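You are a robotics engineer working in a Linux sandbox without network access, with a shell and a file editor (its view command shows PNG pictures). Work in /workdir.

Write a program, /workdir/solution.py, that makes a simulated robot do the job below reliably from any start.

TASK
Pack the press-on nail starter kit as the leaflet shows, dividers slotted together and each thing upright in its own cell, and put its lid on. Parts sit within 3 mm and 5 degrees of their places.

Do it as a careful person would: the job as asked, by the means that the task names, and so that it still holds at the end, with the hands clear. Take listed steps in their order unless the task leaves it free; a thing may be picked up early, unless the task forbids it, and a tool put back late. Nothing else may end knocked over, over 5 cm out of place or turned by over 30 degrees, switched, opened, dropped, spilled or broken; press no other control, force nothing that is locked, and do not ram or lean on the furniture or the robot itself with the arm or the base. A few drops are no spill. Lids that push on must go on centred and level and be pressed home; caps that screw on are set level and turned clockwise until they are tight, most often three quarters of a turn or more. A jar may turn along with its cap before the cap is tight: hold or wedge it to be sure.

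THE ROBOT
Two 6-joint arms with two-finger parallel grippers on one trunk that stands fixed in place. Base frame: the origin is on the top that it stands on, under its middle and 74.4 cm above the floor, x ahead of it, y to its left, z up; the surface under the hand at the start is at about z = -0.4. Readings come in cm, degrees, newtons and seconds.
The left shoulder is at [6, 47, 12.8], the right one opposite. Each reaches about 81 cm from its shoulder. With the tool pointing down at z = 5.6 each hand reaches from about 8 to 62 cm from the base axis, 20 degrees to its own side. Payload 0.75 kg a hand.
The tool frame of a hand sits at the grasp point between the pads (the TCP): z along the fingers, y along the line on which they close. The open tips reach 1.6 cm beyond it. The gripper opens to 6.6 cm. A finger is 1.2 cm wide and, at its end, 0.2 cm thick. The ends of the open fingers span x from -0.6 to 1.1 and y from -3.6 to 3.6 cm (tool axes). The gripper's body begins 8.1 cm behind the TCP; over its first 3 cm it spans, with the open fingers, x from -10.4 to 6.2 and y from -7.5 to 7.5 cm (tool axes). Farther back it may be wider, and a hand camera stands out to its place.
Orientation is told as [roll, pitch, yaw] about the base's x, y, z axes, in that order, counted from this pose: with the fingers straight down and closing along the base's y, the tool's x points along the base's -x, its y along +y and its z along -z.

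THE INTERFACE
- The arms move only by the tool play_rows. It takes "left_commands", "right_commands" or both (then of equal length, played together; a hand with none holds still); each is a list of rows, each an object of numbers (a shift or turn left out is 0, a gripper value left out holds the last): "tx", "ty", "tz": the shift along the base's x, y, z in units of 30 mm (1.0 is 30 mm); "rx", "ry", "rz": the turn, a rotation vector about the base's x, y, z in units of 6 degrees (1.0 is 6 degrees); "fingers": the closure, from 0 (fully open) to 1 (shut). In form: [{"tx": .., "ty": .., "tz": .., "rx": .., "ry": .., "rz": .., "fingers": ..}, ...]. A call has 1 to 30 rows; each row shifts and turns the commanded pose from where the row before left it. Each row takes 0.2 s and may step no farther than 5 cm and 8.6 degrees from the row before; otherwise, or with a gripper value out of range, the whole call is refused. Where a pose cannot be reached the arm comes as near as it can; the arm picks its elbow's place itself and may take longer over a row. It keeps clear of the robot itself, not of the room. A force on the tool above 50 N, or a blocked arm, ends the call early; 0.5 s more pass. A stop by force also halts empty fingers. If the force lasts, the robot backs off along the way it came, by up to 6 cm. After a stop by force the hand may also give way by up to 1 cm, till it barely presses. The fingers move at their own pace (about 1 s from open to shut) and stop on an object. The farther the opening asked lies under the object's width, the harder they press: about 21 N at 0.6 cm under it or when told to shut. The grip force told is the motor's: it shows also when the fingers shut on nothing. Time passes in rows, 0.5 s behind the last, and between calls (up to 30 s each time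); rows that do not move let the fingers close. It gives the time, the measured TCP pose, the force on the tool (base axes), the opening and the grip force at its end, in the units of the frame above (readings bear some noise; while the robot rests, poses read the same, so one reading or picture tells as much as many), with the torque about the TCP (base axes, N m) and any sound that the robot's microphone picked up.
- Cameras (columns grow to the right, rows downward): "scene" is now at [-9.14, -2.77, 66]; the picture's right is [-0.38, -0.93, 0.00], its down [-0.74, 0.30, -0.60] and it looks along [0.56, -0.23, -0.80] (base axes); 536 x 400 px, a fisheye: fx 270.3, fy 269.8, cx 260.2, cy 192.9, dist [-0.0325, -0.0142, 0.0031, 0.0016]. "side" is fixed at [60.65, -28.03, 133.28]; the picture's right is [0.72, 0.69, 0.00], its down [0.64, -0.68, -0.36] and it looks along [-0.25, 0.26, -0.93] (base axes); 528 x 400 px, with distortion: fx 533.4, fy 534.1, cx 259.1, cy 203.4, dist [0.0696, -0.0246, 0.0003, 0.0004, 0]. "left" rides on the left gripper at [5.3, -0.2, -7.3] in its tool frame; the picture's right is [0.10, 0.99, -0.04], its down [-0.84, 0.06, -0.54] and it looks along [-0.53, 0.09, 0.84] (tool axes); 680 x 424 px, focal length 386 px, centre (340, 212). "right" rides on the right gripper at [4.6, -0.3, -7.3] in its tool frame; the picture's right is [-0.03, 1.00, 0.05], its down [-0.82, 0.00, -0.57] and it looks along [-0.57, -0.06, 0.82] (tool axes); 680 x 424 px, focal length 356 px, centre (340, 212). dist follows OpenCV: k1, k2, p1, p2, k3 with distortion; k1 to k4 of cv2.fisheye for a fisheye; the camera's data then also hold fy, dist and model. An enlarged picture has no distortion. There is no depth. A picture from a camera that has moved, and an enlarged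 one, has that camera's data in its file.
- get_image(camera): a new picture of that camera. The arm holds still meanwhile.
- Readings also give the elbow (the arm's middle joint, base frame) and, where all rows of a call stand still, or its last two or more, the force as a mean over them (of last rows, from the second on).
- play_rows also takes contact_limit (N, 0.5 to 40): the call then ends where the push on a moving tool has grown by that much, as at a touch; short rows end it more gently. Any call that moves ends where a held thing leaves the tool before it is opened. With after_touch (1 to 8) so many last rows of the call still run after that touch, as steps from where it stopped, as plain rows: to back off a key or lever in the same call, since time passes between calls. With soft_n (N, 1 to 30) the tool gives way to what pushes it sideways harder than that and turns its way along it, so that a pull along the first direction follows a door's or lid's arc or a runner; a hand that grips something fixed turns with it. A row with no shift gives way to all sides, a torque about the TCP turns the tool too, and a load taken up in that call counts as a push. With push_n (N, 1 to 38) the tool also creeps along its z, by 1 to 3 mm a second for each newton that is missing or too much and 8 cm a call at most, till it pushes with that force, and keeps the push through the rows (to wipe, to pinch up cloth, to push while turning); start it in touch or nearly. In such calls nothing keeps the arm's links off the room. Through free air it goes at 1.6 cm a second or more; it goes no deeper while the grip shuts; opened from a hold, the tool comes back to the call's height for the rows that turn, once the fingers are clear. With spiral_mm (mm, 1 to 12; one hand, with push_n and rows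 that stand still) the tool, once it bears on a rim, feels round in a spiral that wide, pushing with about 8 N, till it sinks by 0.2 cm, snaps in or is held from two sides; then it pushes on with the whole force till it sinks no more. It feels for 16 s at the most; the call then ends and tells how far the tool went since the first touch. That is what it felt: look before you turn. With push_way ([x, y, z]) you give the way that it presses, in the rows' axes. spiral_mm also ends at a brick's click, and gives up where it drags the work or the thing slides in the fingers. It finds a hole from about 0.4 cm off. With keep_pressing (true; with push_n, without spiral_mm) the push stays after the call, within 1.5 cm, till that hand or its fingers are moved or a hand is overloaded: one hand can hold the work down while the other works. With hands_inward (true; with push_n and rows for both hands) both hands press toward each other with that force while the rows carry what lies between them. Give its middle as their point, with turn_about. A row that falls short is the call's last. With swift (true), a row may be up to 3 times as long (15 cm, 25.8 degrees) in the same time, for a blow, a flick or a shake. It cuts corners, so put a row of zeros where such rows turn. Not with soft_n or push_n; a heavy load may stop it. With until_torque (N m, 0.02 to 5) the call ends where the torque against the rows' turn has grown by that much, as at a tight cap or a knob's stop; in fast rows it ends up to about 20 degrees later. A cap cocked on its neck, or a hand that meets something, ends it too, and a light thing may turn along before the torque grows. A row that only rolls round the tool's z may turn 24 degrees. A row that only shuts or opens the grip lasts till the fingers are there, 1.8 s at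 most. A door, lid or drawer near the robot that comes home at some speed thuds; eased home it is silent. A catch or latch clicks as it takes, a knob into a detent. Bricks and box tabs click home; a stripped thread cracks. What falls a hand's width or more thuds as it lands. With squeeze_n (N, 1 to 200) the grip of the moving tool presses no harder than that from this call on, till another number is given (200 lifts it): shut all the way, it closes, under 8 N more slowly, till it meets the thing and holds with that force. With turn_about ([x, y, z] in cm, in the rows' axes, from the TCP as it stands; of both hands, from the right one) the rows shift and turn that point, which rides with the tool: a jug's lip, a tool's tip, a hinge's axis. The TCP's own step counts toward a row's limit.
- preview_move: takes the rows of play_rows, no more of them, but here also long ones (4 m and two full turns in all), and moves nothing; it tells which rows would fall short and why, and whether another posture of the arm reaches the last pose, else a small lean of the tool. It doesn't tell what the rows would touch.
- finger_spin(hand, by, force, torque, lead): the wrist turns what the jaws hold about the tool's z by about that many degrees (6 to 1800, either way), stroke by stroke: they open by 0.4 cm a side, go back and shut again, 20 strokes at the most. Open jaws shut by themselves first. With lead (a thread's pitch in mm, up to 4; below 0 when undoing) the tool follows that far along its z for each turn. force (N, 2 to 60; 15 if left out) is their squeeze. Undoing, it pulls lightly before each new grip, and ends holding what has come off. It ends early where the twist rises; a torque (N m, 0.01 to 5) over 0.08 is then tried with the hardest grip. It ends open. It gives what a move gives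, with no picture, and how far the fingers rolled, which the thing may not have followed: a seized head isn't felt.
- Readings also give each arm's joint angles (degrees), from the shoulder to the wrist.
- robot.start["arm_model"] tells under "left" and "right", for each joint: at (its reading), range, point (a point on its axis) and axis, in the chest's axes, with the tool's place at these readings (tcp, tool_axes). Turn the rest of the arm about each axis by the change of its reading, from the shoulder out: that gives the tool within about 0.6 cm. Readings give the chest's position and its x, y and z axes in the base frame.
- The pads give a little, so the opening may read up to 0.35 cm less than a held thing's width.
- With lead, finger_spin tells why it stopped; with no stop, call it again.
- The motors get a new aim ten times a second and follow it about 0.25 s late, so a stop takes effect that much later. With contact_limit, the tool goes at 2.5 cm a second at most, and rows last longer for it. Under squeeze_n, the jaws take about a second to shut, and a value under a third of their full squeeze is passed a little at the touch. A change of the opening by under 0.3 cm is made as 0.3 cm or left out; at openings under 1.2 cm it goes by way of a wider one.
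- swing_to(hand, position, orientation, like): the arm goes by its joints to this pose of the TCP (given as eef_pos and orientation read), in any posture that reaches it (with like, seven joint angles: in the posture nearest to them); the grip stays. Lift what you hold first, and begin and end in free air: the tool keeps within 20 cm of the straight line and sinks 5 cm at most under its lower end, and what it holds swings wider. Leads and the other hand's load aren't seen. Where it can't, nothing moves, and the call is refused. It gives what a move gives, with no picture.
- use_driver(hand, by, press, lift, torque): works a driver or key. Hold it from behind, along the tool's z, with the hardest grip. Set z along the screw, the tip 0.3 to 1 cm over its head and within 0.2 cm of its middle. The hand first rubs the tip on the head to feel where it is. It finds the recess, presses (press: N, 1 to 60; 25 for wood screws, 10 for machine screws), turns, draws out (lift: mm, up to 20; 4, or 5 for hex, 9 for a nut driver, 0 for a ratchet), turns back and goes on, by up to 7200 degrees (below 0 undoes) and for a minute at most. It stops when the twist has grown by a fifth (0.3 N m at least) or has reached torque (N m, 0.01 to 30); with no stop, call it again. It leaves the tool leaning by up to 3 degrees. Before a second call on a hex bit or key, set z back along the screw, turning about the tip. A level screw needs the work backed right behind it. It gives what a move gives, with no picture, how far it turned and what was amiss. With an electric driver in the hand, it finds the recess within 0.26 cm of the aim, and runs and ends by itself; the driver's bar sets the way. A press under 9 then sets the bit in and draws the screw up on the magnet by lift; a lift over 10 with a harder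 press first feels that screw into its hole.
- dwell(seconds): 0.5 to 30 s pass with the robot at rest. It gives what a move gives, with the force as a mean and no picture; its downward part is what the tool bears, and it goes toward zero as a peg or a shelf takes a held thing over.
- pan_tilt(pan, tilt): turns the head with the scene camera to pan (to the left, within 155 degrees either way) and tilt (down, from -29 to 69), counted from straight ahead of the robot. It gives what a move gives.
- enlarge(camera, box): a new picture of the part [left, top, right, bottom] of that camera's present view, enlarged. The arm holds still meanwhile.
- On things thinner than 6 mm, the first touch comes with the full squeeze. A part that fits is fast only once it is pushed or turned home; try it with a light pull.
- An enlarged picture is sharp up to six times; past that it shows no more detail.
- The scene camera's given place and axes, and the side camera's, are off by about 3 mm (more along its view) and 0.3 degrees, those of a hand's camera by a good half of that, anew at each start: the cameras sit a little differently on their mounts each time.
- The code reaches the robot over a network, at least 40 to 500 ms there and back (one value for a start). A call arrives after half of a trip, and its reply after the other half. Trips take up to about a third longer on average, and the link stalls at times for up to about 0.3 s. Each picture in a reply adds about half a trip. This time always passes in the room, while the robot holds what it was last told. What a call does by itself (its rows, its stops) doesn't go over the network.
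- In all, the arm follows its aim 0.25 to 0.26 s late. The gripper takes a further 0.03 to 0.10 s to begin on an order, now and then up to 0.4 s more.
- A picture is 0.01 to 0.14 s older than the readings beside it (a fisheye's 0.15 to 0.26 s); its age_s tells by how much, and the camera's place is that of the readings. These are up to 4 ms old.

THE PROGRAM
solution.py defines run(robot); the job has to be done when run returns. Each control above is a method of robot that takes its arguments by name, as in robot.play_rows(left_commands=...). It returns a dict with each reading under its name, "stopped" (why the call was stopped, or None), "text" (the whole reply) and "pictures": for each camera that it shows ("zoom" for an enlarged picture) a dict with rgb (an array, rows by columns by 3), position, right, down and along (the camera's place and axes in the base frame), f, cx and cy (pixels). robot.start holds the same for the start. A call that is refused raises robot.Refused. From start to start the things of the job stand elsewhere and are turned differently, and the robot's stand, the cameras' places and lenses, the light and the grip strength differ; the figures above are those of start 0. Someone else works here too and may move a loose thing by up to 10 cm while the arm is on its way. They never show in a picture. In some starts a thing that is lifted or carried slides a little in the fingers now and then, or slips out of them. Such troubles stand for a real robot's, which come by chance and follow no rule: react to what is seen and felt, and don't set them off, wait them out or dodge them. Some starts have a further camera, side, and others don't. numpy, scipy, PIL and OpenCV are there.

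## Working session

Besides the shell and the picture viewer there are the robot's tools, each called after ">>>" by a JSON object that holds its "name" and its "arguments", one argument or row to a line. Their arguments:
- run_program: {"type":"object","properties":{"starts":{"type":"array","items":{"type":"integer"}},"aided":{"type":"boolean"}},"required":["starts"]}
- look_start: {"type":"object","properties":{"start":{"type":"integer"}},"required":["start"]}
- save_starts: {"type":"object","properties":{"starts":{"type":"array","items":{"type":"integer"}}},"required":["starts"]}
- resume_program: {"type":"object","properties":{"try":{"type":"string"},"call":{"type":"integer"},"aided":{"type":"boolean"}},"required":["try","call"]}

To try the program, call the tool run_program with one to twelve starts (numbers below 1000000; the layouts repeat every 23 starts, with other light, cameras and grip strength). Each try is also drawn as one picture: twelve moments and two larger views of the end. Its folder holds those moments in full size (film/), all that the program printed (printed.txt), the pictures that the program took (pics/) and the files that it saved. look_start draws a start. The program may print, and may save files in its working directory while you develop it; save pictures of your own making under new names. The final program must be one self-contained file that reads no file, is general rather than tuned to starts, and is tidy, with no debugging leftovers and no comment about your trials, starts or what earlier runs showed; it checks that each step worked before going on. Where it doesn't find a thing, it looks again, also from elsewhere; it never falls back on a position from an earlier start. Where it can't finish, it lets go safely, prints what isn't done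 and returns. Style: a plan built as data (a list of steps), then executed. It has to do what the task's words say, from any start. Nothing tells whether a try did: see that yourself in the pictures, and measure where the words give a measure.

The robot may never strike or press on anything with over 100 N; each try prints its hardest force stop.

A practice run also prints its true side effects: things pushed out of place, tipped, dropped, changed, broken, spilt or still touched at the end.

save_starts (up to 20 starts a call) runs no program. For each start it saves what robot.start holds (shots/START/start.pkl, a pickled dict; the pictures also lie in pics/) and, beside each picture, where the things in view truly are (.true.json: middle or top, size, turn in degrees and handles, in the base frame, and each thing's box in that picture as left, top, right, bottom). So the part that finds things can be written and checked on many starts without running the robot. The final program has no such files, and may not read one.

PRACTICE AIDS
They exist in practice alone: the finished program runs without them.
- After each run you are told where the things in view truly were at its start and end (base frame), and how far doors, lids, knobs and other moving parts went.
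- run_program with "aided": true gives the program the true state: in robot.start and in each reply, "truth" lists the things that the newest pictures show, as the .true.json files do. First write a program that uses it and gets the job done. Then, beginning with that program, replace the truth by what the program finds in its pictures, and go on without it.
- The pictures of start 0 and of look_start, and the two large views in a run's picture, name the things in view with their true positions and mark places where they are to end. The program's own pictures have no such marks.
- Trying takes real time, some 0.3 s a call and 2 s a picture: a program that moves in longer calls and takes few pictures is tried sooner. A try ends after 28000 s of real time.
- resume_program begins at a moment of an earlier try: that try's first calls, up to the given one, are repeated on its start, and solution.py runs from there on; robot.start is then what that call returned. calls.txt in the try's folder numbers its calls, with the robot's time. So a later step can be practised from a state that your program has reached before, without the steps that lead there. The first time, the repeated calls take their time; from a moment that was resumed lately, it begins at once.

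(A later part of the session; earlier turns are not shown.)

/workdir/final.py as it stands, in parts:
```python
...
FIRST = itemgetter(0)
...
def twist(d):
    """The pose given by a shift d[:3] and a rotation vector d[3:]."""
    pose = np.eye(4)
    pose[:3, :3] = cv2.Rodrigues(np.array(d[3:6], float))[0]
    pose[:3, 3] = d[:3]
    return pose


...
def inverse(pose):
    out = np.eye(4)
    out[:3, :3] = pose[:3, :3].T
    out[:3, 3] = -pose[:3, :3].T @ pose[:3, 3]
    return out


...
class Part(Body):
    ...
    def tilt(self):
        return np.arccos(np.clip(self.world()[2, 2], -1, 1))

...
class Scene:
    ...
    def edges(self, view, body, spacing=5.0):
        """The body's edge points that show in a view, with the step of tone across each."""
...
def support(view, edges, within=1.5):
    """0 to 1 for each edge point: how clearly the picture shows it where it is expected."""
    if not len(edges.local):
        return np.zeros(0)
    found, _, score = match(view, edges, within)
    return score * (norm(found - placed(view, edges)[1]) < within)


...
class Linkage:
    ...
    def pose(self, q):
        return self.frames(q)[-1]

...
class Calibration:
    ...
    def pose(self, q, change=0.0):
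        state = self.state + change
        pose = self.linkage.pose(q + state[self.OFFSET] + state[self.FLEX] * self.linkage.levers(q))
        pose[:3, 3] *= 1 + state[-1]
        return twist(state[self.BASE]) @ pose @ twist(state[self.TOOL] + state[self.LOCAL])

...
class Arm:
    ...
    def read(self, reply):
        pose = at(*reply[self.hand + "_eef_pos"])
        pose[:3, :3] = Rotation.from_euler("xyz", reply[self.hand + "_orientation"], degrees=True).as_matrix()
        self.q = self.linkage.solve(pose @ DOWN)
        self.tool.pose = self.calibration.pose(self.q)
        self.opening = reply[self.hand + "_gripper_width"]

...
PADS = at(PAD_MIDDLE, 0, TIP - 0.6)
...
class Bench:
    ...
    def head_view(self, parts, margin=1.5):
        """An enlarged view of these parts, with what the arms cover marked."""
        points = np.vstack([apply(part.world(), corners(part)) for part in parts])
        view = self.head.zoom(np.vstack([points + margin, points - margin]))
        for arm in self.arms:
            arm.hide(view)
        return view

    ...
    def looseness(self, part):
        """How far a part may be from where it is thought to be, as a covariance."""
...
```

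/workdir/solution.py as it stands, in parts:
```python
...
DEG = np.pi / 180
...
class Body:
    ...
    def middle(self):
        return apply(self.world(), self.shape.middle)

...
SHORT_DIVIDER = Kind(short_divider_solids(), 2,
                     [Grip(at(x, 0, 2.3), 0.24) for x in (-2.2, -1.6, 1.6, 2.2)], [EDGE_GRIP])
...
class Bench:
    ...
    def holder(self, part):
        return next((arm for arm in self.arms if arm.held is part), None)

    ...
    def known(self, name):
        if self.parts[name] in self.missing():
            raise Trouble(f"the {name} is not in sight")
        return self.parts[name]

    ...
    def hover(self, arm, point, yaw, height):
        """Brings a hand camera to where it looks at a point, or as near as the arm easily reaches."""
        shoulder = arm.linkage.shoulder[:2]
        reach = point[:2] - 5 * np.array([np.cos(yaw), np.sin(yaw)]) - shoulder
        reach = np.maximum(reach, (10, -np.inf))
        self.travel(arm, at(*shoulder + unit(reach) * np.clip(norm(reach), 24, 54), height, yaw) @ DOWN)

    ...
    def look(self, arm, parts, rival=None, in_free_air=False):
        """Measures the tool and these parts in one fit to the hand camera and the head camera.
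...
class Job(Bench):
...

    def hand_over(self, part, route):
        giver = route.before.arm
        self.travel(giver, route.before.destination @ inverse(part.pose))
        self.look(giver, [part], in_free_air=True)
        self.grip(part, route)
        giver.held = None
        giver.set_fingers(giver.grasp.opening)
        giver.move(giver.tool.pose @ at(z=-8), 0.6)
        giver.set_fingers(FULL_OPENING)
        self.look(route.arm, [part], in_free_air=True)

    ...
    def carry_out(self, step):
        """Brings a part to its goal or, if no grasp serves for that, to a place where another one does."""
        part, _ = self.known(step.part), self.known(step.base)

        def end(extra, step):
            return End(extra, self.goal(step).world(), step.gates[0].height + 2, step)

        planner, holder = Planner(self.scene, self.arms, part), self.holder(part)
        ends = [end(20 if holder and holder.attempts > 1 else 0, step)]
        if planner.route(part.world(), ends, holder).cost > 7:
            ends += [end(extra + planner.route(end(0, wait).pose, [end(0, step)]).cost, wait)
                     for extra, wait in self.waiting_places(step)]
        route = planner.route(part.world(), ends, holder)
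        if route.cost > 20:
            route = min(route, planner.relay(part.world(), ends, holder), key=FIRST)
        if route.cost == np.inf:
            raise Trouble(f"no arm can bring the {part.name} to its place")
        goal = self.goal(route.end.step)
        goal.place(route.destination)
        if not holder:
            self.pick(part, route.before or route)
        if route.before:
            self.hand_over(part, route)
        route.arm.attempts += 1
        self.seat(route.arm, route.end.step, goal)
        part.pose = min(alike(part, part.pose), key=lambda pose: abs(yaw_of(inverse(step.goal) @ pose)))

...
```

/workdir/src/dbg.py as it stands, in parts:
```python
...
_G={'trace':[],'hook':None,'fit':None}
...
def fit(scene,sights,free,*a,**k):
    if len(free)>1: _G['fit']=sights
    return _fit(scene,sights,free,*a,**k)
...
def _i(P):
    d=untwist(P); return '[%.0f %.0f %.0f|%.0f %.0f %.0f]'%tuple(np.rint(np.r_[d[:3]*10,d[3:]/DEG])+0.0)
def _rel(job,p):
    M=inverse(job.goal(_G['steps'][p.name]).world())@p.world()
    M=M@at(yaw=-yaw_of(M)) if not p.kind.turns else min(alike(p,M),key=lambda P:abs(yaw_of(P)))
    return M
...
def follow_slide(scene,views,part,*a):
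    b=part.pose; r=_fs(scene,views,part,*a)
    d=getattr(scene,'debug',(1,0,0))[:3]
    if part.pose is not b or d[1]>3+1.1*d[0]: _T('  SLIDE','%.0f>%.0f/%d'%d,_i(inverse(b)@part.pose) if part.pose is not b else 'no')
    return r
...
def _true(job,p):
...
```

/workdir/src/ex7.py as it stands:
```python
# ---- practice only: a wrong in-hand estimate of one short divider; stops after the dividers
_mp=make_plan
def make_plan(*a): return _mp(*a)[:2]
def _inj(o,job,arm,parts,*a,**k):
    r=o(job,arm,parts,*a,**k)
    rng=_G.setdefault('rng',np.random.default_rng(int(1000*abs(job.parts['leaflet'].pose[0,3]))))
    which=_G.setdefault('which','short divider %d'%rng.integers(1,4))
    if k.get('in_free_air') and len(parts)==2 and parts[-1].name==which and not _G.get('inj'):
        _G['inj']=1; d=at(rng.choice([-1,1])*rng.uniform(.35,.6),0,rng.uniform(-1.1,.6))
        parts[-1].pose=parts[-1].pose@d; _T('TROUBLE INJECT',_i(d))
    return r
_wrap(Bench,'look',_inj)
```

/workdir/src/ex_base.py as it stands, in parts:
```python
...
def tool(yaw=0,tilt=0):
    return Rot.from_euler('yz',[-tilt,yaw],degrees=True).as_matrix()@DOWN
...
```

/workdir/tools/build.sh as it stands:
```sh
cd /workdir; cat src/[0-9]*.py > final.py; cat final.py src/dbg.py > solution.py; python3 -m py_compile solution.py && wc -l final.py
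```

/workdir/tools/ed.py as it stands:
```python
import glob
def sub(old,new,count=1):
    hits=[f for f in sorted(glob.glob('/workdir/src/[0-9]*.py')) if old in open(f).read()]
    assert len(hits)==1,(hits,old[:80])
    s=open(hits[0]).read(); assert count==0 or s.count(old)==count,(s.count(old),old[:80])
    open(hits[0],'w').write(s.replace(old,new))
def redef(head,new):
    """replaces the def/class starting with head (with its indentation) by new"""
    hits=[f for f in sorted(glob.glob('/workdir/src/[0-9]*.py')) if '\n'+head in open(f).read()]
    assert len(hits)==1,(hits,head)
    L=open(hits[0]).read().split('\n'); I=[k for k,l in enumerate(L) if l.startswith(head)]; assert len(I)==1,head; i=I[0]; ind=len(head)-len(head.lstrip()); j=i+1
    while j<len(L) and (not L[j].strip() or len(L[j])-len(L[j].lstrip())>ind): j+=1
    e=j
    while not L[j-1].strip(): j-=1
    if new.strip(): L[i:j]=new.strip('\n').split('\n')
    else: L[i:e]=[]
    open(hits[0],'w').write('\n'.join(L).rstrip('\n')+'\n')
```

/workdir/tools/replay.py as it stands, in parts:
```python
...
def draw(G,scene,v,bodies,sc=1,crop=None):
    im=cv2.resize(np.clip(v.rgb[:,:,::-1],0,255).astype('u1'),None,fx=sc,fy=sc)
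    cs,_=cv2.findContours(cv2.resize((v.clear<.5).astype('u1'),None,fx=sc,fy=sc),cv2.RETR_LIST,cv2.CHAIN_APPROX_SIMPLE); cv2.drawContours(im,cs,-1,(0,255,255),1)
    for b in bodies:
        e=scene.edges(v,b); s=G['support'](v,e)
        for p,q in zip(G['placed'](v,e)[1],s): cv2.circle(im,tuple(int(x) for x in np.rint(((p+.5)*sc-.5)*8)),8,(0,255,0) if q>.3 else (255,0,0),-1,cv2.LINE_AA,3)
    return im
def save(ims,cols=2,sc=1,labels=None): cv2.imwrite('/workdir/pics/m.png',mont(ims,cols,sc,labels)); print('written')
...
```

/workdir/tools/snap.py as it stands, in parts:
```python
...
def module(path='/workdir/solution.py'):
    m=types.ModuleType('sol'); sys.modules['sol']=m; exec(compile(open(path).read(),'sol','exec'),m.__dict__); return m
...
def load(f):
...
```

```bash
cd /workdir/tools && PYTHONPATH=. python3 - <<'EOF'
from ed import *
sub('''    def hand_over(self, part, route):
''','''    def show_face(self, arm):
        """Turns a held divider's face to the head camera, to measure how it sits in the fingers."""
        box = self.known("box")
        self.hover(arm, box.middle(), -80 * DEG * np.sign(arm.linkage.shoulder[1]), 15)
        self.look(arm, [box, arm.held], in_free_air=True)

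    def hand_over(self, part, route):
''')
sub('''        ends = [end(20 if holder and holder.attempts > 1 else 0, step)]
''','''        if holder and part.kind is SHORT_DIVIDER:
            self.show_face(holder)
        ends = [end(20 if holder and holder.attempts > 1 else 0, step)]
''')
EOF
cd /workdir && sed -i "s/int(1000\*abs(job.parts\['leaflet'\].pose\[0,3\]))/int(1e6*abs(job.parts['box'].pose[0,3]))/" src/ex7.py && sh tools/build.sh && cat src/ex7.py >> solution.py && python3 -m py_compile solution.py; sed -n '/^464/,/^629/p' runs/025_start5/trace.txt | cut -c1-150 | head -50
```

```text
2116 final.py
464  look  box[2 -2 0|0 0 1] 63/66 p54 sho 14/- rel[1 46 16|0 0 -1]T[-1 46 20|32]
464 TROUBLE the short divider 1 does not go in
468   letgo
472 STEP short divider 2
472 pick left 2.04 tilt 0 (20 15 yaw -44 bend 107) (26 -0 yaw -1 bend 63)
475  look  sho 91/51 p28  col[51, 84]
481   grip 0.13
484  look  sho 69/43 
487  look  box[1 20 0|0 0 -10] 62/70 p60 sho 75/58 rel[-30 91 69|1 0 29]T[-30 92 70|1]
493  look  box 51/68 p59 sho 67/74 rel[0 91 43|0 0 -1]T[-1 91 43|1]
497  look  box 46/69 p59 sho 77/81 rel[0 91 22|0 0 0]T[0 92 22|1]
501  look  box 49/69 p58 sho 79/87 rel[0 90 5|0 0 0]T[0 91 4|1]
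502   letgo
507  look  box 59/70 p61 sho 61/89 rel[0 90 0|1 0 0]T[-1 91 0|0] col[37, 69]
507 STEP short divider 2
507 pick right 0.01 tilt 0 (28 -1 yaw -10 bend 61) (27 -9 yaw -10 bend 87)
511  look  box 63/70 p61 sho 90/91 rel[0 90 0|1 0 0]T[-1 91 0|0] col[53, 53]
515   grip 0.13
518  look  sho 67/79 
521  look  box[1 -1 0|0 0 0] 61/70 p62 sho 62/71 rel[1 1 72|0 0 20]T[2 1 72|0]
526  look  box 55/69 p61 sho 57/74 rel[0 0 43|0 0 0]T[1 1 43|0]
530  look  box 50/71 p61 sho 76/88 rel[-1 0 23|0 0 0]T[-1 0 23|0]
534  look  box 67/70 p60 sho 82/91 rel[-1 0 7|0 0 0]T[0 0 7|0]
535   letgo
540  look  box 64/70 p62 sho 70/87 rel[0 0 0|0 0 0]T[0 0 0|0] col[35, 69]
540 STEP short divider 3
540 pick left 0.21 tilt 0 (24 17 yaw 95 bend 109) (28 -1 yaw -9 bend 58)
545  look  sho 92/56 p51  col[80, 90]
550   grip 0.13
553  look  sho 67/67 
556  look  box 54/70 p61 sho 68/73 rel[-2 0 73|0 1 20]T[0 1 73|0]
561  look  box 54/68 p60 sho 73/77 rel[-1 0 45|0 0 0]T[-1 0 44|1]
565  look  box 51/70 p60 sho 75/85 rel[-1 1 23|0 0 0]T[0 1 23|1]
569  look  box 51/68 p58 sho 80/88 rel[-1 1 7|0 0 0]T[0 1 6|0]
570   letgo
575  look  box 57/69 p60 sho 65/84 rel[0 0 0|0 0 0]T[0 0 0|0] col[40, 61]
584 DIV 62(204) 87(47) 84(48)
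584 STOCK missing [] moved [] sho[90 67 -4|0 0 -80]p38 sho[0 0 0|0 0 0]p0 sho[0 0 0|0 0 0]p0
584 STEP short divider 1
584 pick right 0.29 tilt 0 (36 -2 yaw -90 bend 51) (28 -5 yaw -10 bend 75)
588  look  sho 80/64 p37  col[65, 37]
594   grip 0.13
597  look  sho 54/80 
600  look  box 57/70 p61 sho 65/81 rel[2 -2 72|0 0 19]T[2 -1 73|1]
606  look  box 46/65 p57 sho 66/83 rel[0 0 44|0 0 0]T[1 0 44|0]
610  look  box 51/66 p56 sho 71/88 rel[0 0 24|0 0 0]T[0 0 24|0]
614  look  box 41/65 p55 sho 80/78 rel[-1 0 8|0 0 0]T[0 0 8|0]
615   letgo
620  look  box 63/69 p62 sho 68/90 rel[0 0 0|0 0 0]T[0 0 0|0] col[42, 57]
629 DIV 58(200) 86(47) 87(47) 86(47)
```

>>> {"name": "run_program", "arguments": {
  "starts": [1,5,7,9,10,11,4,8],
  "aided": true
}}

```text
start 1: the program ran to its end; ended at 346 s after 213 calls; force stops 0; side effects: none; picture: runs/026_start1/film.png
truly, at the start (base frame, cm): starter kit box middle [31.8, -2.4, 3.0], turned -100.0 degrees; long divider middle [24.6, 22.5, 2.0], turned 84.0 degrees; short divider middle [27.9, 20.9, 2.0], turned -79.0 degrees; upper tier middle [31.3, -29.6, 1.9], turned 75.0 degrees; short divider middle [35.6, 28.4, 2.0], turned -105.0 degrees; short divider middle [31.5, 17.0, 2.0], turned 73.0 degrees; bow lid middle [18.8, -25.2, 2.3], turned 87.0 degrees; mini glue bottle middle [44.2, 11.0, 3.1], turned -105.0 degrees; mini oil bottle middle [61.5, 14.7, 2.5], turned -120.0 degrees; mini buffer block middle [46.8, 17.7, 3.1], turned 68.0 degrees; mini lotion bottle middle [48.9, 29.0, 3.1], turned -105.0 degrees; base coat bottle middle [37.6, 14.6, 3.1], turned -117.0 degrees; top coat bottle middle [42.5, 30.7, 3.1], turned -105.0 degrees; mini remover bottle middle [47.3, 23.0, 3.1],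 turned -105.0 degrees; glitter vial middle [37.8, 19.9, 3.1], turned 155.0 degrees; nail case middle [20.0, 6.3, 1.4], turned 74.0 degrees
truly, at the end (base frame, cm): starter kit box middle [32.3, -2.9, 3.0], turned -99.0 degrees; long divider middle [32.4, -2.9, 1.8], turned 81.0 degrees; short divider middle [33.0, 1.5, 1.8], turned 171.0 degrees; upper tier middle [31.3, -29.6, 1.9], turned 75.0 degrees; short divider middle [32.4, -3.0, 1.8], turned 171.0 degrees; short divider middle [31.6, -7.3, 1.8], turned -10.0 degrees; bow lid middle [18.8, -25.2, 2.3], turned 87.0 degrees; mini glue bottle middle [44.1, 11.0, 3.1], turned -105.0 degrees; mini oil bottle middle [61.5, 14.7, 2.5], turned -120.0 degrees; mini buffer block middle [46.8, 17.7, 3.1], turned 68.0 degrees; mini lotion bottle middle [48.9, 29.0, 3.1], turned -105.0 degrees; base coat bottle middle [37.6, 14.6, 3.1], turned -117.0 degrees; top coat bottle middle [42.5, 30.7, 3.1], turned -105.0 degrees; mini remover bottle middle [47.3, 23.0, 3.1], turned -105.0 degrees; glitter vial middle [37.7, 20.0, 3.1], turned 155.0 degrees; nail case middle [20.0, 6.3, 1.4], turned 74.0 degrees
wall 496 cpu 69

start 5: the program ran to its end; ended at 414 s after 317 calls; force stops 0; side effects: none; picture: runs/026_start5/film.png
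truly, at the start (base frame, cm): starter kit box middle [28.4, -2.6, 2.5], turned -96.0 degrees; long divider middle [13.5, 17.8, 1.4], turned 92.0 degrees; short divider middle [18.8, 16.4, 1.4], turned 136.0 degrees; upper tier middle [38.2, -27.1, 1.3], turned 96.0 degrees; short divider middle [22.4, 27.4, 1.4], turned -85.0 degrees; short divider middle [23.5, 15.6, 1.4], turned 95.0 degrees; bow lid middle [25.1, -28.3, 1.7], turned -75.0 degrees; mini glue bottle middle [36.7, 13.7, 2.5], turned -85.0 degrees; mini oil bottle middle [28.9, 25.7, 2.5], turned -85.0 degrees; mini buffer block middle [36.1, 21.5, 2.5], turned 166.0 degrees; mini lotion bottle middle [44.1, 22.3, 1.9], turned -118.0 degrees; base coat bottle middle [28.9, 13.2, 2.5], turned -31.0 degrees; top coat bottle middle [28.3, 32.0, 2.5], turned -85.0 degrees; mini remover bottle middle [35.6, 26.3, 2.5], turned -85.0 degrees; glitter vial middle [27.5, 17.6, 2.5], turned -161.0 degrees; nail case middle [15.5, -9.0, 0.7], turned 102.0 degrees
truly, at the end (base frame, cm): starter kit box middle [30.5, -6.2, 2.5], turned -103.0 degrees; long divider middle [30.5, -6.3, 1.2], turned 77.0 degrees; short divider middle [29.4, -10.7, 1.2], turned 167.0 degrees; upper tier middle [38.2, -27.4, 1.3], turned 96.0 degrees; short divider middle [30.4, -6.3, 1.2], turned 167.0 degrees; short divider middle [31.5, -1.8, 1.2], turned 167.0 degrees; bow lid middle [25.1, -28.5, 1.7], turned -75.0 degrees; mini glue bottle middle [36.7, 13.7, 2.5], turned -85.0 degrees; mini oil bottle middle [28.9, 25.7, 2.5], turned -85.0 degrees; mini buffer block middle [36.1, 21.5, 2.5], turned 166.0 degrees; mini lotion bottle middle [44.1, 22.3, 1.9], turned -118.0 degrees; base coat bottle middle [28.9, 13.2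, 2.5], turned -31.0 degrees; top coat bottle middle [28.3, 32.0, 2.5], turned -85.0 degrees; mini remover bottle middle [35.6, 26.3, 2.5], turned -85.0 degrees; glitter vial middle [27.5, 17.6, 2.5], turned -161.0 degrees; nail case middle [15.5, -9.0, 0.7], turned 102.0 degrees
wall 595 cpu 72

start 7: the program ran to its end; ended at 533 s after 393 calls; force stops 0; side effects: none; picture: runs/026_start7/film.png
truly, at the start (base frame, cm): starter kit box middle [34.1, 4.7, 2.4], turned -93.0 degrees; long divider middle [22.9, 27.4, 1.4], turned 87.0 degrees; short divider middle [27.6, 22.7, 1.4], turned 95.0 degrees; upper tier middle [41.4, -20.9, 1.3], turned 84.0 degrees; short divider middle [31.0, 33.8, 1.4], turned -91.0 degrees; short divider middle [32.2, 22.4, 1.4], turned 84.0 degrees; bow lid middle [26.4, -21.4, 1.7], turned 88.0 degrees; mini glue bottle middle [40.8, 19.8, 2.5], turned -90.0 degrees; mini oil bottle middle [36.9, 31.5, 2.5], turned -91.0 degrees; mini buffer block middle [36.6, 19.4, 2.5], turned 89.0 degrees; mini lotion bottle middle [43.5, 37.4, 2.5], turned -91.0 degrees; base coat bottle middle [43.2, 30.6, 2.5], turned -67.0 degrees; top coat bottle middle [37.1, 37.5, 2.5], turned -91.0 degrees; mini remover bottle middle [38.2, 23.9, 2.5], turned -56.0 degrees; glitter vial middle [53.1, 27.6, 1.9], turned 72.0 degrees; nail case middle [21.4, 10.7, 0.8], turned 92.0 degrees
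truly, at the end (base frame, cm): starter kit box middle [32.8, 6.4, 2.4], turned -94.0 degrees; long divider middle [32.9, 6.4, 1.2], turned 86.0 degrees; short divider middle [33.2, 10.7, 1.2], turned -4.0 degrees; upper tier middle [41.4, -20.9, 1.3], turned 84.0 degrees; short divider middle [32.9, 6.4, 1.2], turned 176.0 degrees; short divider middle [32.6, 2.1, 1.2], turned -4.0 degrees; bow lid middle [26.4, -21.4, 1.7], turned 88.0 degrees; mini glue bottle middle [40.9, 19.8, 2.5], turned -90.0 degrees; mini oil bottle middle [36.9, 31.5, 2.5], turned -91.0 degrees; mini buffer block middle [36.6, 19.4, 2.5], turned 89.0 degrees; mini lotion bottle middle [43.5, 37.4, 2.5], turned -91.0 degrees; base coat bottle middle [43.2, 30.6, 2.5], turned -67.0 degrees; top coat bottle middle [37.1, 37.5, 2.5], turned -91.0 degrees; mini remover bottle middle [38.2, 23.9, 2.5], turned -56.0 degrees; glitter vial middle [53.1, 27.6, 1.9], turned 72.0 degrees; nail case middle [21.4, 10.7, 0.8], turned 92.0 degrees
wall 773 cpu 98

start 9: the program ran to its end; ended at 299 s after 205 calls; force stops 0; side effects: none; picture: runs/026_start9/film.png
truly, at the start (base frame, cm): starter kit box middle [29.6, -2.6, 2.4], turned -106.0 degrees; long divider middle [21.3, 25.4, 1.4], turned 77.0 degrees; short divider middle [24.7, 20.3, 1.4], turned 77.0 degrees; upper tier middle [26.3, -27.3, 1.4], turned -95.0 degrees; short divider middle [31.5, 30.4, 1.4], turned -103.0 degrees; short divider middle [29.0, 19.3, 1.4], turned 77.0 degrees; bow lid middle [13.7, -24.9, 1.7], turned 84.0 degrees; mini glue bottle middle [40.4, 13.8, 2.5], turned -103.0 degrees; mini oil bottle middle [35.3, 26.4, 2.5], turned -94.0 degrees; mini buffer block middle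 [34.3, 14.1, 2.5], turned 95.0 degrees; mini lotion bottle middle [44.4, 31.4, 2.5], turned -103.0 degrees; base coat bottle middle [37.5, 20.2, 2.5], turned 107.0 degrees; top coat bottle middle [38.1, 32.8, 2.5], turned -103.0 degrees; mini remover bottle middle [43.1, 25.5, 2.5], turned -103.0 degrees; glitter vial middle [49.8, 21.2, 1.9], turned -106.0 degrees; nail case middle [13.7, 6.5, 0.8], turned -102.0 degrees
truly, at the end (base frame, cm): starter kit box middle [28.9, -2.8, 2.4], turned -107.0 degrees; long divider middle [28.9, -2.8, 1.2], turned 73.0 degrees; short divider middle [27.7, -7.0, 1.2], turned -17.0 degrees; upper tier middle [26.3, -27.3, 1.4], turned -95.0 degrees; short divider middle [28.9, -2.8, 1.2], turned 163.0 degrees; short divider middle [30.2, 1.3, 1.2], turned -17.0 degrees; bow lid middle [13.7, -24.9, 1.7], turned 84.0 degrees; mini glue bottle middle [40.4, 13.8, 2.5], turned -103.0 degrees; mini oil bottle middle [35.3, 26.4, 2.5], turned -94.0 degrees; mini buffer block middle [34.2, 14.1, 2.5], turned 95.0 degrees; mini lotion bottle middle [44.3, 31.4, 2.5], turned -103.0 degrees; base coat bottle middle [37.5, 20.2, 2.5], turned 107.0 degrees; top coat bottle middle [38.1, 32.9, 2.5], turned -103.0 degrees; mini remover bottle middle [43.0, 25.6, 2.5], turned -103.0 degrees; glitter vial middle [49.8, 21.2, 1.9], turned -106.0 degrees; nail case middle [13.7, 6.5, 0.8], turned -102.0 degrees
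wall 420 cpu 58

start 10: the program ran to its end; ended at 369 s after 242 calls; force stops 0; side effects: none; picture: runs/026_start10/film.png
truly, at the start (base frame, cm): starter kit box middle [32.8, 3.3, 2.5], turned -85.0 degrees; long divider middle [20.5, 27.0, 1.4], turned 90.0 degrees; short divider middle [25.0, 22.7, 1.4], turned 89.0 degrees; upper tier middle [25.8, -21.0, 1.4], turned -92.0 degrees; short divider middle [29.5, 34.2, 1.4], turned -90.0 degrees; short divider middle [30.9, 22.9, 1.4], turned 94.0 degrees; bow lid middle [39.4, -20.6, 1.8], turned -88.0 degrees; mini glue bottle middle [42.1, 19.7, 2.5], turned -90.0 degrees; mini oil bottle middle [35.5, 32.0, 2.5], turned -90.0 degrees; mini buffer block middle [34.4, 20.1, 2.5], turned -35.0 degrees; mini lotion bottle middle [42.1, 38.2, 2.5], turned -90.0 degrees; base coat bottle middle [40.3, 26.1, 2.5], turned -27.0 degrees; top coat bottle middle [35.5, 38.2, 2.5], turned -90.0 degrees; mini remover bottle middle [35.7, 26.5, 2.5], turned -28.0 degrees; glitter vial middle [51.9, 27.6, 1.9], turned -105.0 degrees; nail case middle [17.9, -2.2, 0.8], turned 90.0 degrees
truly, at the end (base frame, cm): starter kit box middle [33.7, 4.3, 2.5], turned -86.0 degrees; long divider middle [33.7, 4.3, 1.2], turned -86.0 degrees; short divider middle [33.7, 4.2, 1.2], turned 4.0 degrees; upper tier middle [25.8, -21.0, 1.4], turned -92.0 degrees; short divider middle [33.4, 8.6, 1.2], turned -176.0 degrees; short divider middle [34.0, -0.2, 1.2], turned 5.0 degrees; bow lid middle [39.4, -20.6, 1.8], turned -88.0 degrees; mini glue bottle middle [42.0, 19.8, 2.5], turned -90.0 degrees; mini oil bottle middle [35.5, 32.0, 2.5], turned -90.0 degrees; mini buffer block middle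 [34.4, 20.1, 2.5], turned -35.0 degrees; mini lotion bottle middle [42.0, 38.2, 2.5], turned -90.0 degrees; base coat bottle middle [40.3, 26.1, 2.5], turned -27.0 degrees; top coat bottle middle [35.5, 38.2, 2.5], turned -90.0 degrees; mini remover bottle middle [35.7, 26.6, 2.5], turned -28.0 degrees; glitter vial middle [51.9, 27.6, 1.9], turned -105.0 degrees; nail case middle [17.9, -2.2, 0.8], turned 90.0 degrees
wall 508 cpu 59

start 11: the program ran to its end; ended at 592 s after 512 calls; force stops 0; side effects: none; picture: runs/026_start11/film.png
truly, at the start (base frame, cm): starter kit box middle [31.9, -3.1, 2.7], turned -79.0 degrees; long divider middle [15.3, 15.1, 1.6], turned 104.0 degrees; short divider middle [21.0, 13.1, 1.6], turned 104.0 degrees; upper tier middle [44.9, -27.5, 1.7], turned 102.0 degrees; short divider middle [22.1, 23.9, 1.6], turned -76.0 degrees; short divider middle [23.1, 14.7, 1.6], turned 117.0 degrees; bow lid middle [33.9, -29.4, 2.0], turned 102.0 degrees; mini glue bottle middle [37.2, 13.2, 2.7], turned -76.0 degrees; mini oil bottle middle [35.0, 17.9, 2.7], turned -18.0 degrees; mini buffer block middle [29.3, 22.6, 2.7], turned -173.0 degrees; mini lotion bottle middle [33.0, 30.4, 2.7], turned -76.0 degrees; base coat bottle middle [47.8, 26.3, 2.2], turned 140.0 degrees; top coat bottle middle [26.9, 29.0, 2.7], turned -76.0 degrees; mini remover bottle middle [34.9, 24.5, 2.7], turned -38.0 degrees; glitter vial middle [30.9, 13.8, 2.7], turned 131.0 degrees; nail case middle [22.2, -13.7, 1.1], turned 114.0 degrees
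truly, at the end (base frame, cm): starter kit box middle [38.1, -5.0, 2.7], turned -92.0 degrees; long divider middle [38.1, -5.0, 1.5], turned 88.0 degrees; short divider middle [38.1, -5.0, 1.5], turned 178.0 degrees; upper tier middle [44.9, -27.5, 1.7], turned 102.0 degrees; short divider middle [38.0, -9.3, 1.5], turned 178.0 degrees; short divider middle [38.2, -0.8, 1.5], turned 178.0 degrees; bow lid middle [33.9, -29.4, 2.0], turned 102.0 degrees; mini glue bottle middle [37.2, 13.2, 2.7], turned -76.0 degrees; mini oil bottle middle [35.0, 17.9, 2.7], turned -18.0 degrees; mini buffer block middle [29.3, 22.6, 2.7], turned -173.0 degrees; mini lotion bottle middle [33.0, 30.4, 2.7], turned -76.0 degrees; base coat bottle middle [47.8, 26.3, 2.2], turned 140.0 degrees; top coat bottle middle [26.9, 29.0, 2.7], turned -76.0 degrees; mini remover bottle middle [34.9, 24.5, 2.7], turned -38.0 degrees; glitter vial middle [30.9, 13.8, 2.7], turned 131.0 degrees; nail case middle [22.2, -13.7, 1.1], turned 114.0 degrees
wall 941 cpu 109

start 4: the program ran to its end; ended at 462 s after 320 calls; force stops 0; side effects: none; picture: runs/026_start4/film.png
truly, at the start (base frame, cm): starter kit box middle [38.6, -7.6, 2.2], turned -89.0 degrees; long divider middle [25.4, 18.1, 1.2], turned 96.0 degrees; short divider middle [31.1, 12.6, 1.2], turned 104.0 degrees; upper tier middle [49.2, -32.8, 1.2], turned 107.0 degrees; short divider middle [33.0, 24.2, 1.2], turned -84.0 degrees; short divider middle [34.1, 13.0, 1.2], turned 96.0 degrees; bow lid middle [36.3, -38.7, 1.5], turned 92.0 degrees; mini glue bottle middle [46.7, 11.3, 2.3], turned -84.0 degrees; mini oil bottle middle [38.3, 9.7, 2.3], turned -176.0 degrees; mini buffer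 block middle [38.2, 19.2, 2.3], turned 51.0 degrees; mini lotion bottle middle [44.9, 29.3, 2.3], turned -84.0 degrees; base coat bottle middle [58.0, 20.2, 1.7], turned -176.0 degrees; top coat bottle middle [38.5, 28.7, 2.3], turned -84.0 degrees; mini remover bottle middle [45.5, 23.3, 2.3], turned -84.0 degrees; glitter vial middle [47.1, 17.2, 2.3], turned 93.0 degrees; nail case middle [24.5, -13.4, 0.6], turned 74.0 degrees
truly, at the end (base frame, cm): starter kit box middle [39.8, -7.7, 2.2], turned -90.0 degrees; long divider middle [39.8, -7.7, 1.0], turned 90.0 degrees; short divider middle [39.8, -12.1, 1.0], turned -180.0 degrees; upper tier middle [49.2, -32.8, 1.2], turned 107.0 degrees; short divider middle [39.8, -7.7, 1.0], turned -180.0 degrees; short divider middle [39.8, -3.4, 1.0], turned 0.0 degrees; bow lid middle [36.3, -38.7, 1.5], turned 92.0 degrees; mini glue bottle middle [46.7, 11.3, 2.3], turned -84.0 degrees; mini oil bottle middle [38.3, 9.7, 2.3], turned -176.0 degrees; mini buffer block middle [38.2, 19.2, 2.3], turned 51.0 degrees; mini lotion bottle middle [44.9, 29.3, 2.3], turned -84.0 degrees; base coat bottle middle [58.0, 20.2, 1.7], turned -176.0 degrees; top coat bottle middle [38.5, 28.6, 2.3], turned -84.0 degrees; mini remover bottle middle [45.5, 23.3, 2.3], turned -84.0 degrees; glitter vial middle [47.1, 17.2, 2.3], turned 93.0 degrees; nail case middle [24.5, -13.4, 0.6], turned 74.0 degrees
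wall 621 cpu 72

start 8: the program ran to its end; ended at 410 s after 274 calls; force stops 0; side effects: none; picture: runs/026_start8/film.png
truly, at the start (base frame, cm): starter kit box middle [35.7, -9.5, 2.5], turned -107.0 degrees; long divider middle [21.5, 15.3, 1.4], turned 93.0 degrees; short divider middle [25.8, 10.0, 1.4], turned 67.0 degrees; upper tier middle [42.4, -37.0, 1.4], turned -70.0 degrees; short divider middle [30.2, 23.2, 1.4], turned -87.0 degrees; short divider middle [30.9, 11.5, 1.4], turned 93.0 degrees; bow lid middle [28.7, -37.5, 1.8], turned 96.0 degrees; mini glue bottle middle [43.8, 9.3, 2.6], turned -87.0 degrees; mini oil bottle middle [36.4, 21.3, 2.6], turned -87.0 degrees; mini buffer block middle [33.9, 15.9, 2.6], turned -41.0 degrees; mini lotion bottle middle [42.6, 27.9, 2.6], turned -87.0 degrees; base coat bottle middle [37.6, 11.3, 2.6], turned -63.0 degrees; top coat bottle middle [36.0, 27.5, 2.6], turned -87.0 degrees; mini remover bottle middle [56.0, 18.7, 2.0], turned -137.0 degrees; glitter vial middle [42.0, 20.8, 2.6], turned -138.0 degrees; nail case middle [20.5, -3.2, 0.9], turned -92.0 degrees
truly, at the end (base frame, cm): starter kit box middle [36.8, -10.1, 2.5], turned -110.0 degrees; long divider middle [36.8, -10.1, 1.3], turned 70.0 degrees; short divider middle [35.3, -14.3, 1.3], turned -20.0 degrees; upper tier middle [42.4, -37.0, 1.4], turned -70.0 degrees; short divider middle [36.8, -10.0, 1.3], turned -20.0 degrees; short divider middle [38.4, -5.9, 1.3], turned -20.0 degrees; bow lid middle [28.7, -37.5, 1.8], turned 96.0 degrees; mini glue bottle middle [43.7, 9.3, 2.6], turned -86.0 degrees; mini oil bottle middle [36.4, 21.3, 2.6], turned -86.0 degrees; mini buffer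 block middle [33.8, 15.9, 2.6], turned -41.0 degrees; mini lotion bottle middle [42.6, 27.9, 2.6], turned -86.0 degrees; base coat bottle middle [37.5, 11.3, 2.6], turned -63.0 degrees; top coat bottle middle [36.0, 27.5, 2.6], turned -86.0 degrees; mini remover bottle middle [56.0, 18.7, 2.0], turned -137.0 degrees; glitter vial middle [42.0, 20.8, 2.6], turned -137.0 degrees; nail case middle [20.5, -3.2, 0.9], turned -92.0 degrees
wall 569 cpu 74
```

```bash
cd /workdir && for d in runs/026_*; do echo "== $d"; grep -E "TROUBLE|HUNT|SLIDE|CRASH" $d/trace.txt | cut -c1-130; done; grep -A60 INJECT runs/026_start11/trace.txt | cut -c1-130
```

```text
== runs/026_start1
146 TROUBLE INJECT [-4 0 -2|0 0 0]
== runs/026_start10
145 TROUBLE INJECT [-5 0 4|0 0 0]
161 TROUBLE the short divider 2 does not go in
== runs/026_start11
141 TROUBLE INJECT [-4 0 -7|0 0 0]
160 TROUBLE the short divider 2 does not go in
249 TROUBLE the short divider 2 does not go in
316 TROUBLE the short divider 2 does not go in
369 TROUBLE the short divider 2 does not go in
403 TROUBLE the short divider 2 does not go in
414 TROUBLE the short divider 3 is not where it was
474   SLIDE 1>0/0 [0 -4 0|0 0 0]
== runs/026_start4
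117 TROUBLE INJECT [-6 0 6|0 0 0]
== runs/026_start5
179 TROUBLE INJECT [-6 0 -2|0 0 0]
198 TROUBLE the short divider 3 does not go in
236 TROUBLE the short divider 3 does not go in
259   SLIDE 1>0/0 [6 0 8|0 -4 0]
== runs/026_start7
111 TROUBLE INJECT [6 0 1|0 0 0]
138 TROUBLE the short divider 1 does not go in
218 TROUBLE the short divider 1 does not go in
263 TROUBLE the hand camera does not show the short divider 1
281 HUNT sho 4 p50 [32.4, 10.5, 3.6] tilt 40 true [32.6, 11.0, 3.4] 41
== runs/026_start8
226 TROUBLE INJECT [-5 0 4|0 0 0]
== runs/026_start9
111 TROUBLE INJECT [4 0 -3|0 0 0]
141 TROUBLE INJECT [-4 0 -7|0 0 0]
146  look  box[7 2 -1|0 0 -1] 53/74 p62 sho[-2 0 -3|0 3 0] 80/73 rel[0 91 53|-1 3 1]T[4 92 56|2]
157   align 11 [1 -2 9|-1 0 0]
160  look  box[9 5 1|0 0 -1] 41/51 p36 sho 80/31 rel[-3 90 36|-2 -2 1]T[4 92 36|31]
160 TROUBLE the short divider 2 does not go in
171 DIV 62(206) 66(66)
171 STOCK missing [] moved [('short divider 2', [23.8, 45.2, 26.4], 1.0)] sho[0 0 0|0 0 0]p0 sho[-6 544 247|0 3 -9]p0
171 STEP short divider 2
174  look  box 52/72 p61 sho[-1 0 2|0 -3 0] 77/3 rel[-4 115 117|0 0 -90]T[-3 111 120|27]
177  look  box 55/73 p62 sho[-1 0 1|0 -2 0] 81/22 rel[1 87 71|0 -2 20]T[4 88 75|27]
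182  look  box 53/73 p60 sho 81/74 rel[0 86 43|0 0 0]T[4 87 46|25]
187  look  box 53/68 p44 sho 81/81 rel[1 84 35|-1 -2 0]T[4 84 38|29]
192  look  box 52/73 p60 sho 76/85 rel[0 84 34|-1 -1 0]T[2 85 37|29]
197  look  box 48/63 p46 sho 77/77 rel[0 84 32|-1 -1 0]T[3 85 34|33]
200  look  box 51/74 p60 sho 80/62 rel[1 85 37|0 0 0]T[4 86 39|31]
204  look  box 49/73 p60 sho 79/61 rel[0 83 32|-1 -1 0]T[2 83 35|33]
207  look  box 48/73 p61 sho 78/69 rel[1 84 37|0 0 0]T[3 84 40|33]
211  look  box 48/72 p59 sho 80/81 rel[1 83 31|-1 -1 0]T[3 84 34|34]
214  look  box 48/73 p61 sho 79/62 rel[0 85 38|0 0 0]T[3 86 41|33]
218  look  box 45/72 p61 sho 81/74 rel[-2 85 23|0 0 0]T[1 85 25|33]
223  look  box[1 2 -1|0 0 0] 44/70 p58 sho 76/86 rel[-1 85 16|0 0 0]T[1 86 20|33]
226  look  box 45/73 p61 sho 80/82 rel[-1 85 23|0 0 0]T[1 85 27|32]
231  look  box 44/73 p60 sho 80/91 rel[-1 85 15|0 -1 0]T[0 85 19|32]
234  look  box[0 2 1|0 0 0] 15/41 p32 sho 79/85 rel[-2 86 21|0 0 0]T[0 84 26|31]
239  look  box[0 1 -1|0 0 0] 42/72 p60 sho 80/89 rel[-1 85 15|0 0 0]T[1 85 20|32]
242  look  box[0 1 3|0 0 0] 31/50 p35 sho 76/86 rel[-1 84 16|0 -1 0]T[0 84 25|32]
249  look  box[2 1 -2|0 0 1] 44/64 p50 sho 73/85 rel[0 85 16|0 -1 0]T[0 85 22|31]
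249 TROUBLE the short divider 2 does not go in
260 DIV 62(206) 68(64)
260 STOCK missing [] moved [('box', [33.8, -4.0, 2.6], 1.0), ('long divider', [33.8, -4.0, 1.5], 1.0), ('short divider 1', [33.8, 
260 STEP short divider 2
263  look  box 58/74 p63 sho[-1 0 1|0 -2 0] 70/9 rel[-4 102 109|-8 7 89]T[-5 107 115|39]
266  look  box 54/72 p59 sho 72/- rel[1 84 66|0 0 -20]T[1 85 72|30]
273  look  box 52/72 p59 sho 75/- rel[-1 85 42|0 0 0]T[-1 85 48|29]
277  look  box 50/71 p60 sho 73/- rel[-1 84 31|-1 0 0]T[0 84 37|30]
280  look  box 53/72 p61 sho 74/- rel[-1 85 39|0 0 1]T[0 85 45|30]
285  look  box[2 1 0|0 0 -1] 51/72 p60 sho 75/- rel[-1 84 31|-1 0 1]T[-1 84 37|30]
288  look  box 53/72 p62 sho 74/- rel[-1 84 40|0 0 0]T[0 84 46|30]
293  look  box 50/71 p59 sho 73/- rel[-1 82 31|-1 0 0]T[0 83 36|30]
296  look  box 50/73 p61 sho 74/- rel[-1 85 37|0 0 0]T[-1 86 42|31]
300  look  box[1 1 0|0 0 -1] 49/72 p59 sho 72/- rel[-1 86 31|0 0 1]T[-1 87 36|30]
303  look  box 51/70 p57 sho 73/- rel[-1 84 40|0 0 0]T[-1 85 45|31]
308  look  box 51/71 p58 sho 71/- rel[-1 84 30|-1 0 0]T[-1 86 35|31]
311  look  box 52/74 p62 sho 73/- rel[-1 84 39|0 0 0]T[-1 85 44|32]
316  look  box[2 2 0|0 0 -1] 48/74 p59 sho 72/- rel[0 85 30|0 0 1]T[0 86 35|32]
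316 TROUBLE the short divider 2 does not go in
328 DIV 59(212) 73(54)
328 STOCK missing [] moved [('short divider 2', [24.6, 45.1, 25.5], 1.0)] sho[0 0 0|0 0 0]p0 sho[-49 547 239|0 -10 -6]p0
328 STEP short divider 2
331  look  box 62/74 p64 sho 70/10 rel[-7 104 111|-8 -9 -86]T[-8 109 116|42]
334  look  box 56/69 p56 sho 71/- rel[3 86 71|0 0 -20]T[4 85 76|31]
341  look  box[-1 2 0|0 0 -1] 50/72 p58 sho 71/- rel[-2 84 43|0 0 0]T[0 84 47|31]
345  look  box 51/73 p59 sho 71/- rel[-2 84 31|-1 0 0]T[0 85 36|31]
348  look  box 50/72 p59 sho 70/- rel[-2 85 38|0 0 1]T[-1 86 43|31]
354  look  box[0 2 0|0 0 -1] 51/73 p56 sho 70/- rel[-2 83 31|0 0 1]T[-1 84 35|31]
357  look  box[0 1 0|0 0 0] 50/69 p58 sho 70/- rel[-2 84 39|0 0 1]T[0 85 43|32]
362  look  box[1 1 0|0 0 -1] 50/74 p59 sho 70/- rel[-1 84 31|0 0 1]T[-1 85 35|32]
365  look  box 50/72 p60 sho 69/- rel[-1 84 38|0 0 0]T[0 85 43|32]
369  look  box[0 2 0|0 0 -1] 49/72 p58 sho 67/- rel[-1 85 30|-1 0 1]T[0 87 35|32]
369 TROUBLE the short divider 2 does not go in
381 DIV 45(219) 86(42)
```

```bash
cd /workdir && (python3 tools/snap.py runs/026_start11 & python3 tools/snap.py runs/026_start7 runs/026_start5; wait) ; cd tools && PYTHONPATH=. python3 - <<'EOF'
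from ed import *
sub('''        self.look(arm, [box, arm.held], in_free_air=True)
''','''        follow_slide(self.scene, [self.head_view([arm.held], 2.5)], arm.held, arm.tool.pose @ PADS, 60 * DEG)
        self.look(arm, [box, arm.held], in_free_air=True)
''')
EOF
cd /workdir; sh tools/build.sh; cat > tools/sf1.py <<'EOF'
import sys,re; sys.path.insert(0,'/workdir/tools')
from snap import *
m=module(); ims=[]
for run in ('026_start11','026_start7','026_start5'):
    L=open(f'/workdir/runs/{run}/trace.txt').read().split('\n')
    for a,b in zip(L,L[1:]):
        if 'STEP short' in a and ' look ' in b:
            d=load(glob.glob(f'/workdir/cache/{run}/{int(b.split()[0]):04d}_look*')[0]); arm=d['arm']
            m.follow_slide(d['job'].scene,[d['head']],arm.held,arm.tool.pose@m.PADS,60*m.DEG)
            d['job'].look(arm,d['parts'],*d['a'],**d['k']); print(run,*m._G['trace'],'tilt %.0f'%(arm.held.tilt()/m.DEG))
            ims.append(draw(vars(m),d['job'].scene,d['head'],d['parts'][1:]))
save(ims,3,0.8)
EOF
python3 tools/sf1.py
```

```text
2117 final.py
026_start11 174   SLIDE 1>0/0 [11 0 1|0 -30 0] 174  look  box 54/71 p61 sho 71/77 rel[-4 106 122|-21 -21 -88]T[-3 111 120|27] tilt 26
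026_start11 263   SLIDE 1>0/0 [7 0 4|0 -28 0] 263  look  box 57/73 p63 sho[1 0 -1|0 -2 0] 70/73 rel[-4 97 117|-30 29 86]T[-5 107 115|39] tilt 37
026_start11 331   SLIDE 1>0/0 [6 0 7|0 -30 0] 331  look  box 63/74 p64 sho 73/69 rel[-7 100 119|-30 -33 -82]T[-8 109 116|42] tilt 40
026_start11 384  look  box 65/71 p62 sho[-2 0 -1|0 -2 0] 64/12 rel[-15 107 112|-9 -12 -81]T[-17 116 115|44] tilt 13
026_start7 152  look  box 74/78 p67 sho 14/6 rel[-14 61 121|0 0 -76]T[-15 67 129|35] tilt 0
026_start7 232  look  box 77/77 p64 sho 10/7 rel[-17 61 120|2 0 -75]T[-17 63 129|43] tilt 2
026_start5 212  look  box 77/71 p57 sho 63/4 rel[-26 25 114|-1 -1 -69]T[-23 15 111|32] tilt 1
026_start5 250  look  box 75/73 p60 sho 62/4 rel[-30 21 110|-2 -3 -65]T[-26 12 108|35] tilt 3
written
```

View /workdir/pics/m.png

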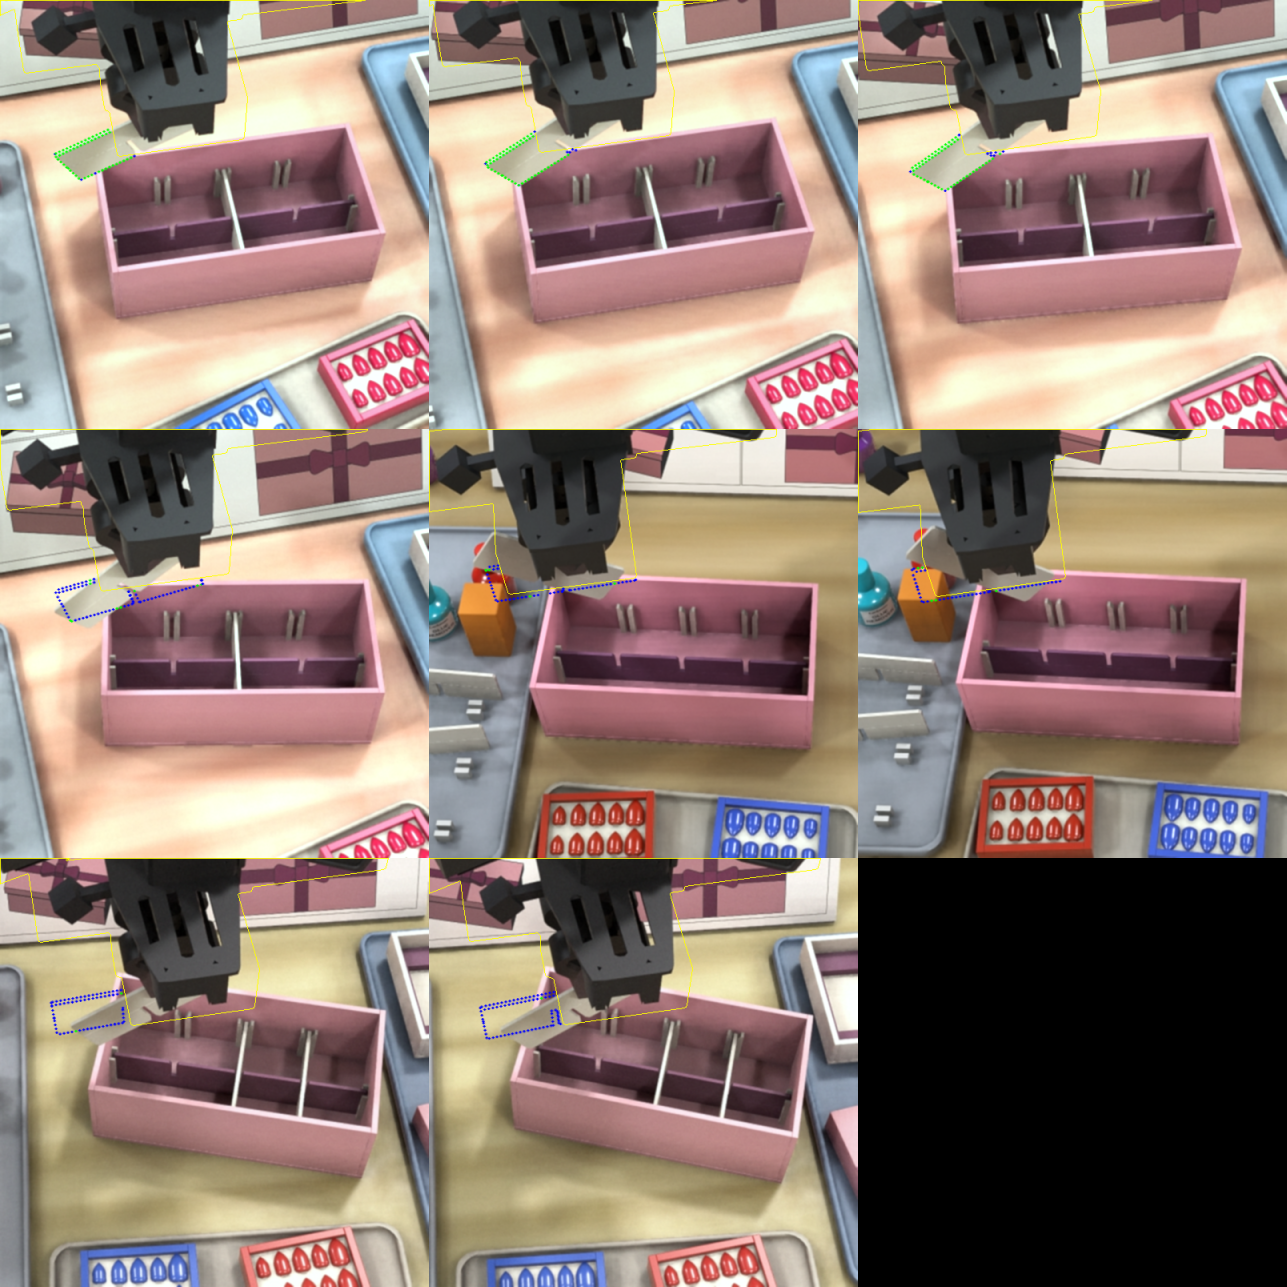

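```bash
cd /workdir/tools && PYTHONPATH=. python3 - <<'EOF'
from ed import *
redef('    def show_face(','''
    def show_face(self, arm):
        """Turns a held divider's face to the head camera, to see how it has swung in the fingers."""
        scene, part = self.scene, arm.held
        self.hover(arm, self.known("box").middle(), -80 * DEG * np.sign(arm.linkage.shoulder[1]), 15)
        view, gripped, found = self.head_view([part], 2.5), part.pose, [(8, part.pose)]
        for swing in np.arange(-48, 49, 12) * DEG:
            part.pose = PADS @ twist([0, 0, 0, 0, swing, 0]) @ inverse(PADS) @ gripped
            follow_slide(scene, [view], part, arm.tool.pose @ PADS, 7 * DEG)
            fit(scene, [(view, part)], {part: self.looseness(part)})
            found.append((np.sum(support(view, scene.edges(view, part), 2) - 0.2), part.pose))
        part.pose = max(found, key=FIRST)[1]
''')
EOF
cd /workdir; sh tools/build.sh; cat > tools/sf1.py <<'EOF'
import sys,re; sys.path.insert(0,'/workdir/tools')
from snap import *
m=module(); ims=[]
for run in ('026_start11','026_start7','026_start5'):
    L=open(f'/workdir/runs/{run}/trace.txt').read().split('\n')
    for a,b in zip(L,L[1:]):
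        if 'STEP short' in a and ' look ' in b:
            d=load(glob.glob(f'/workdir/cache/{run}/{int(b.split()[0]):04d}_look*')[0]); arm=d['arm']; j=d['job']
            j.hover=lambda *a:None; j.show_face(arm); s=m.support(d['head'],j.scene.edges(d['head'],arm.held),2)
            print(run,b.split()[0],'tilt %.0f'%(arm.held.tilt()/m.DEG),m._i(m._rel(j,arm.held)),m._true(j,arm.held),len(s),(s-.2).sum())
            ims.append(draw(vars(m),d['job'].scene,d['head'],d['parts'][1:]))
save(ims,4,0.7)
EOF
python3 tools/sf1.py
```

```text
2122 final.py
026_start11 174 tilt 26 [-3 105 121|-21 -21 -88] T[-3 111 120|27] 56 32.453728
026_start11 263 tilt 38 [-4 97 116|-30 29 86] T[-5 107 115|39] 61 32.335682
026_start11 331 tilt 41 [-8 100 120|-31 -33 -82] T[-8 109 116|42] 65 32.997894
026_start11 384 tilt 42 [-15 107 120|-30 -36 -77] T[-17 116 115|44] 66 22.17558
026_start7 152 tilt 36 [-18 76 132|24 30 -74] T[-15 67 129|35] 45 19.391394
026_start7 232 tilt 1 [-18 60 120|2 0 -75] T[-17 63 129|43] 52 -6.5297823
026_start5 212 tilt 30 [-20 8 115|-19 -26 -67] T[-23 15 111|32] 54 23.287804
026_start5 250 tilt 33 [-23 4 112|-19 -29 -63] T[-26 12 108|35] 59 23.9259
written
```

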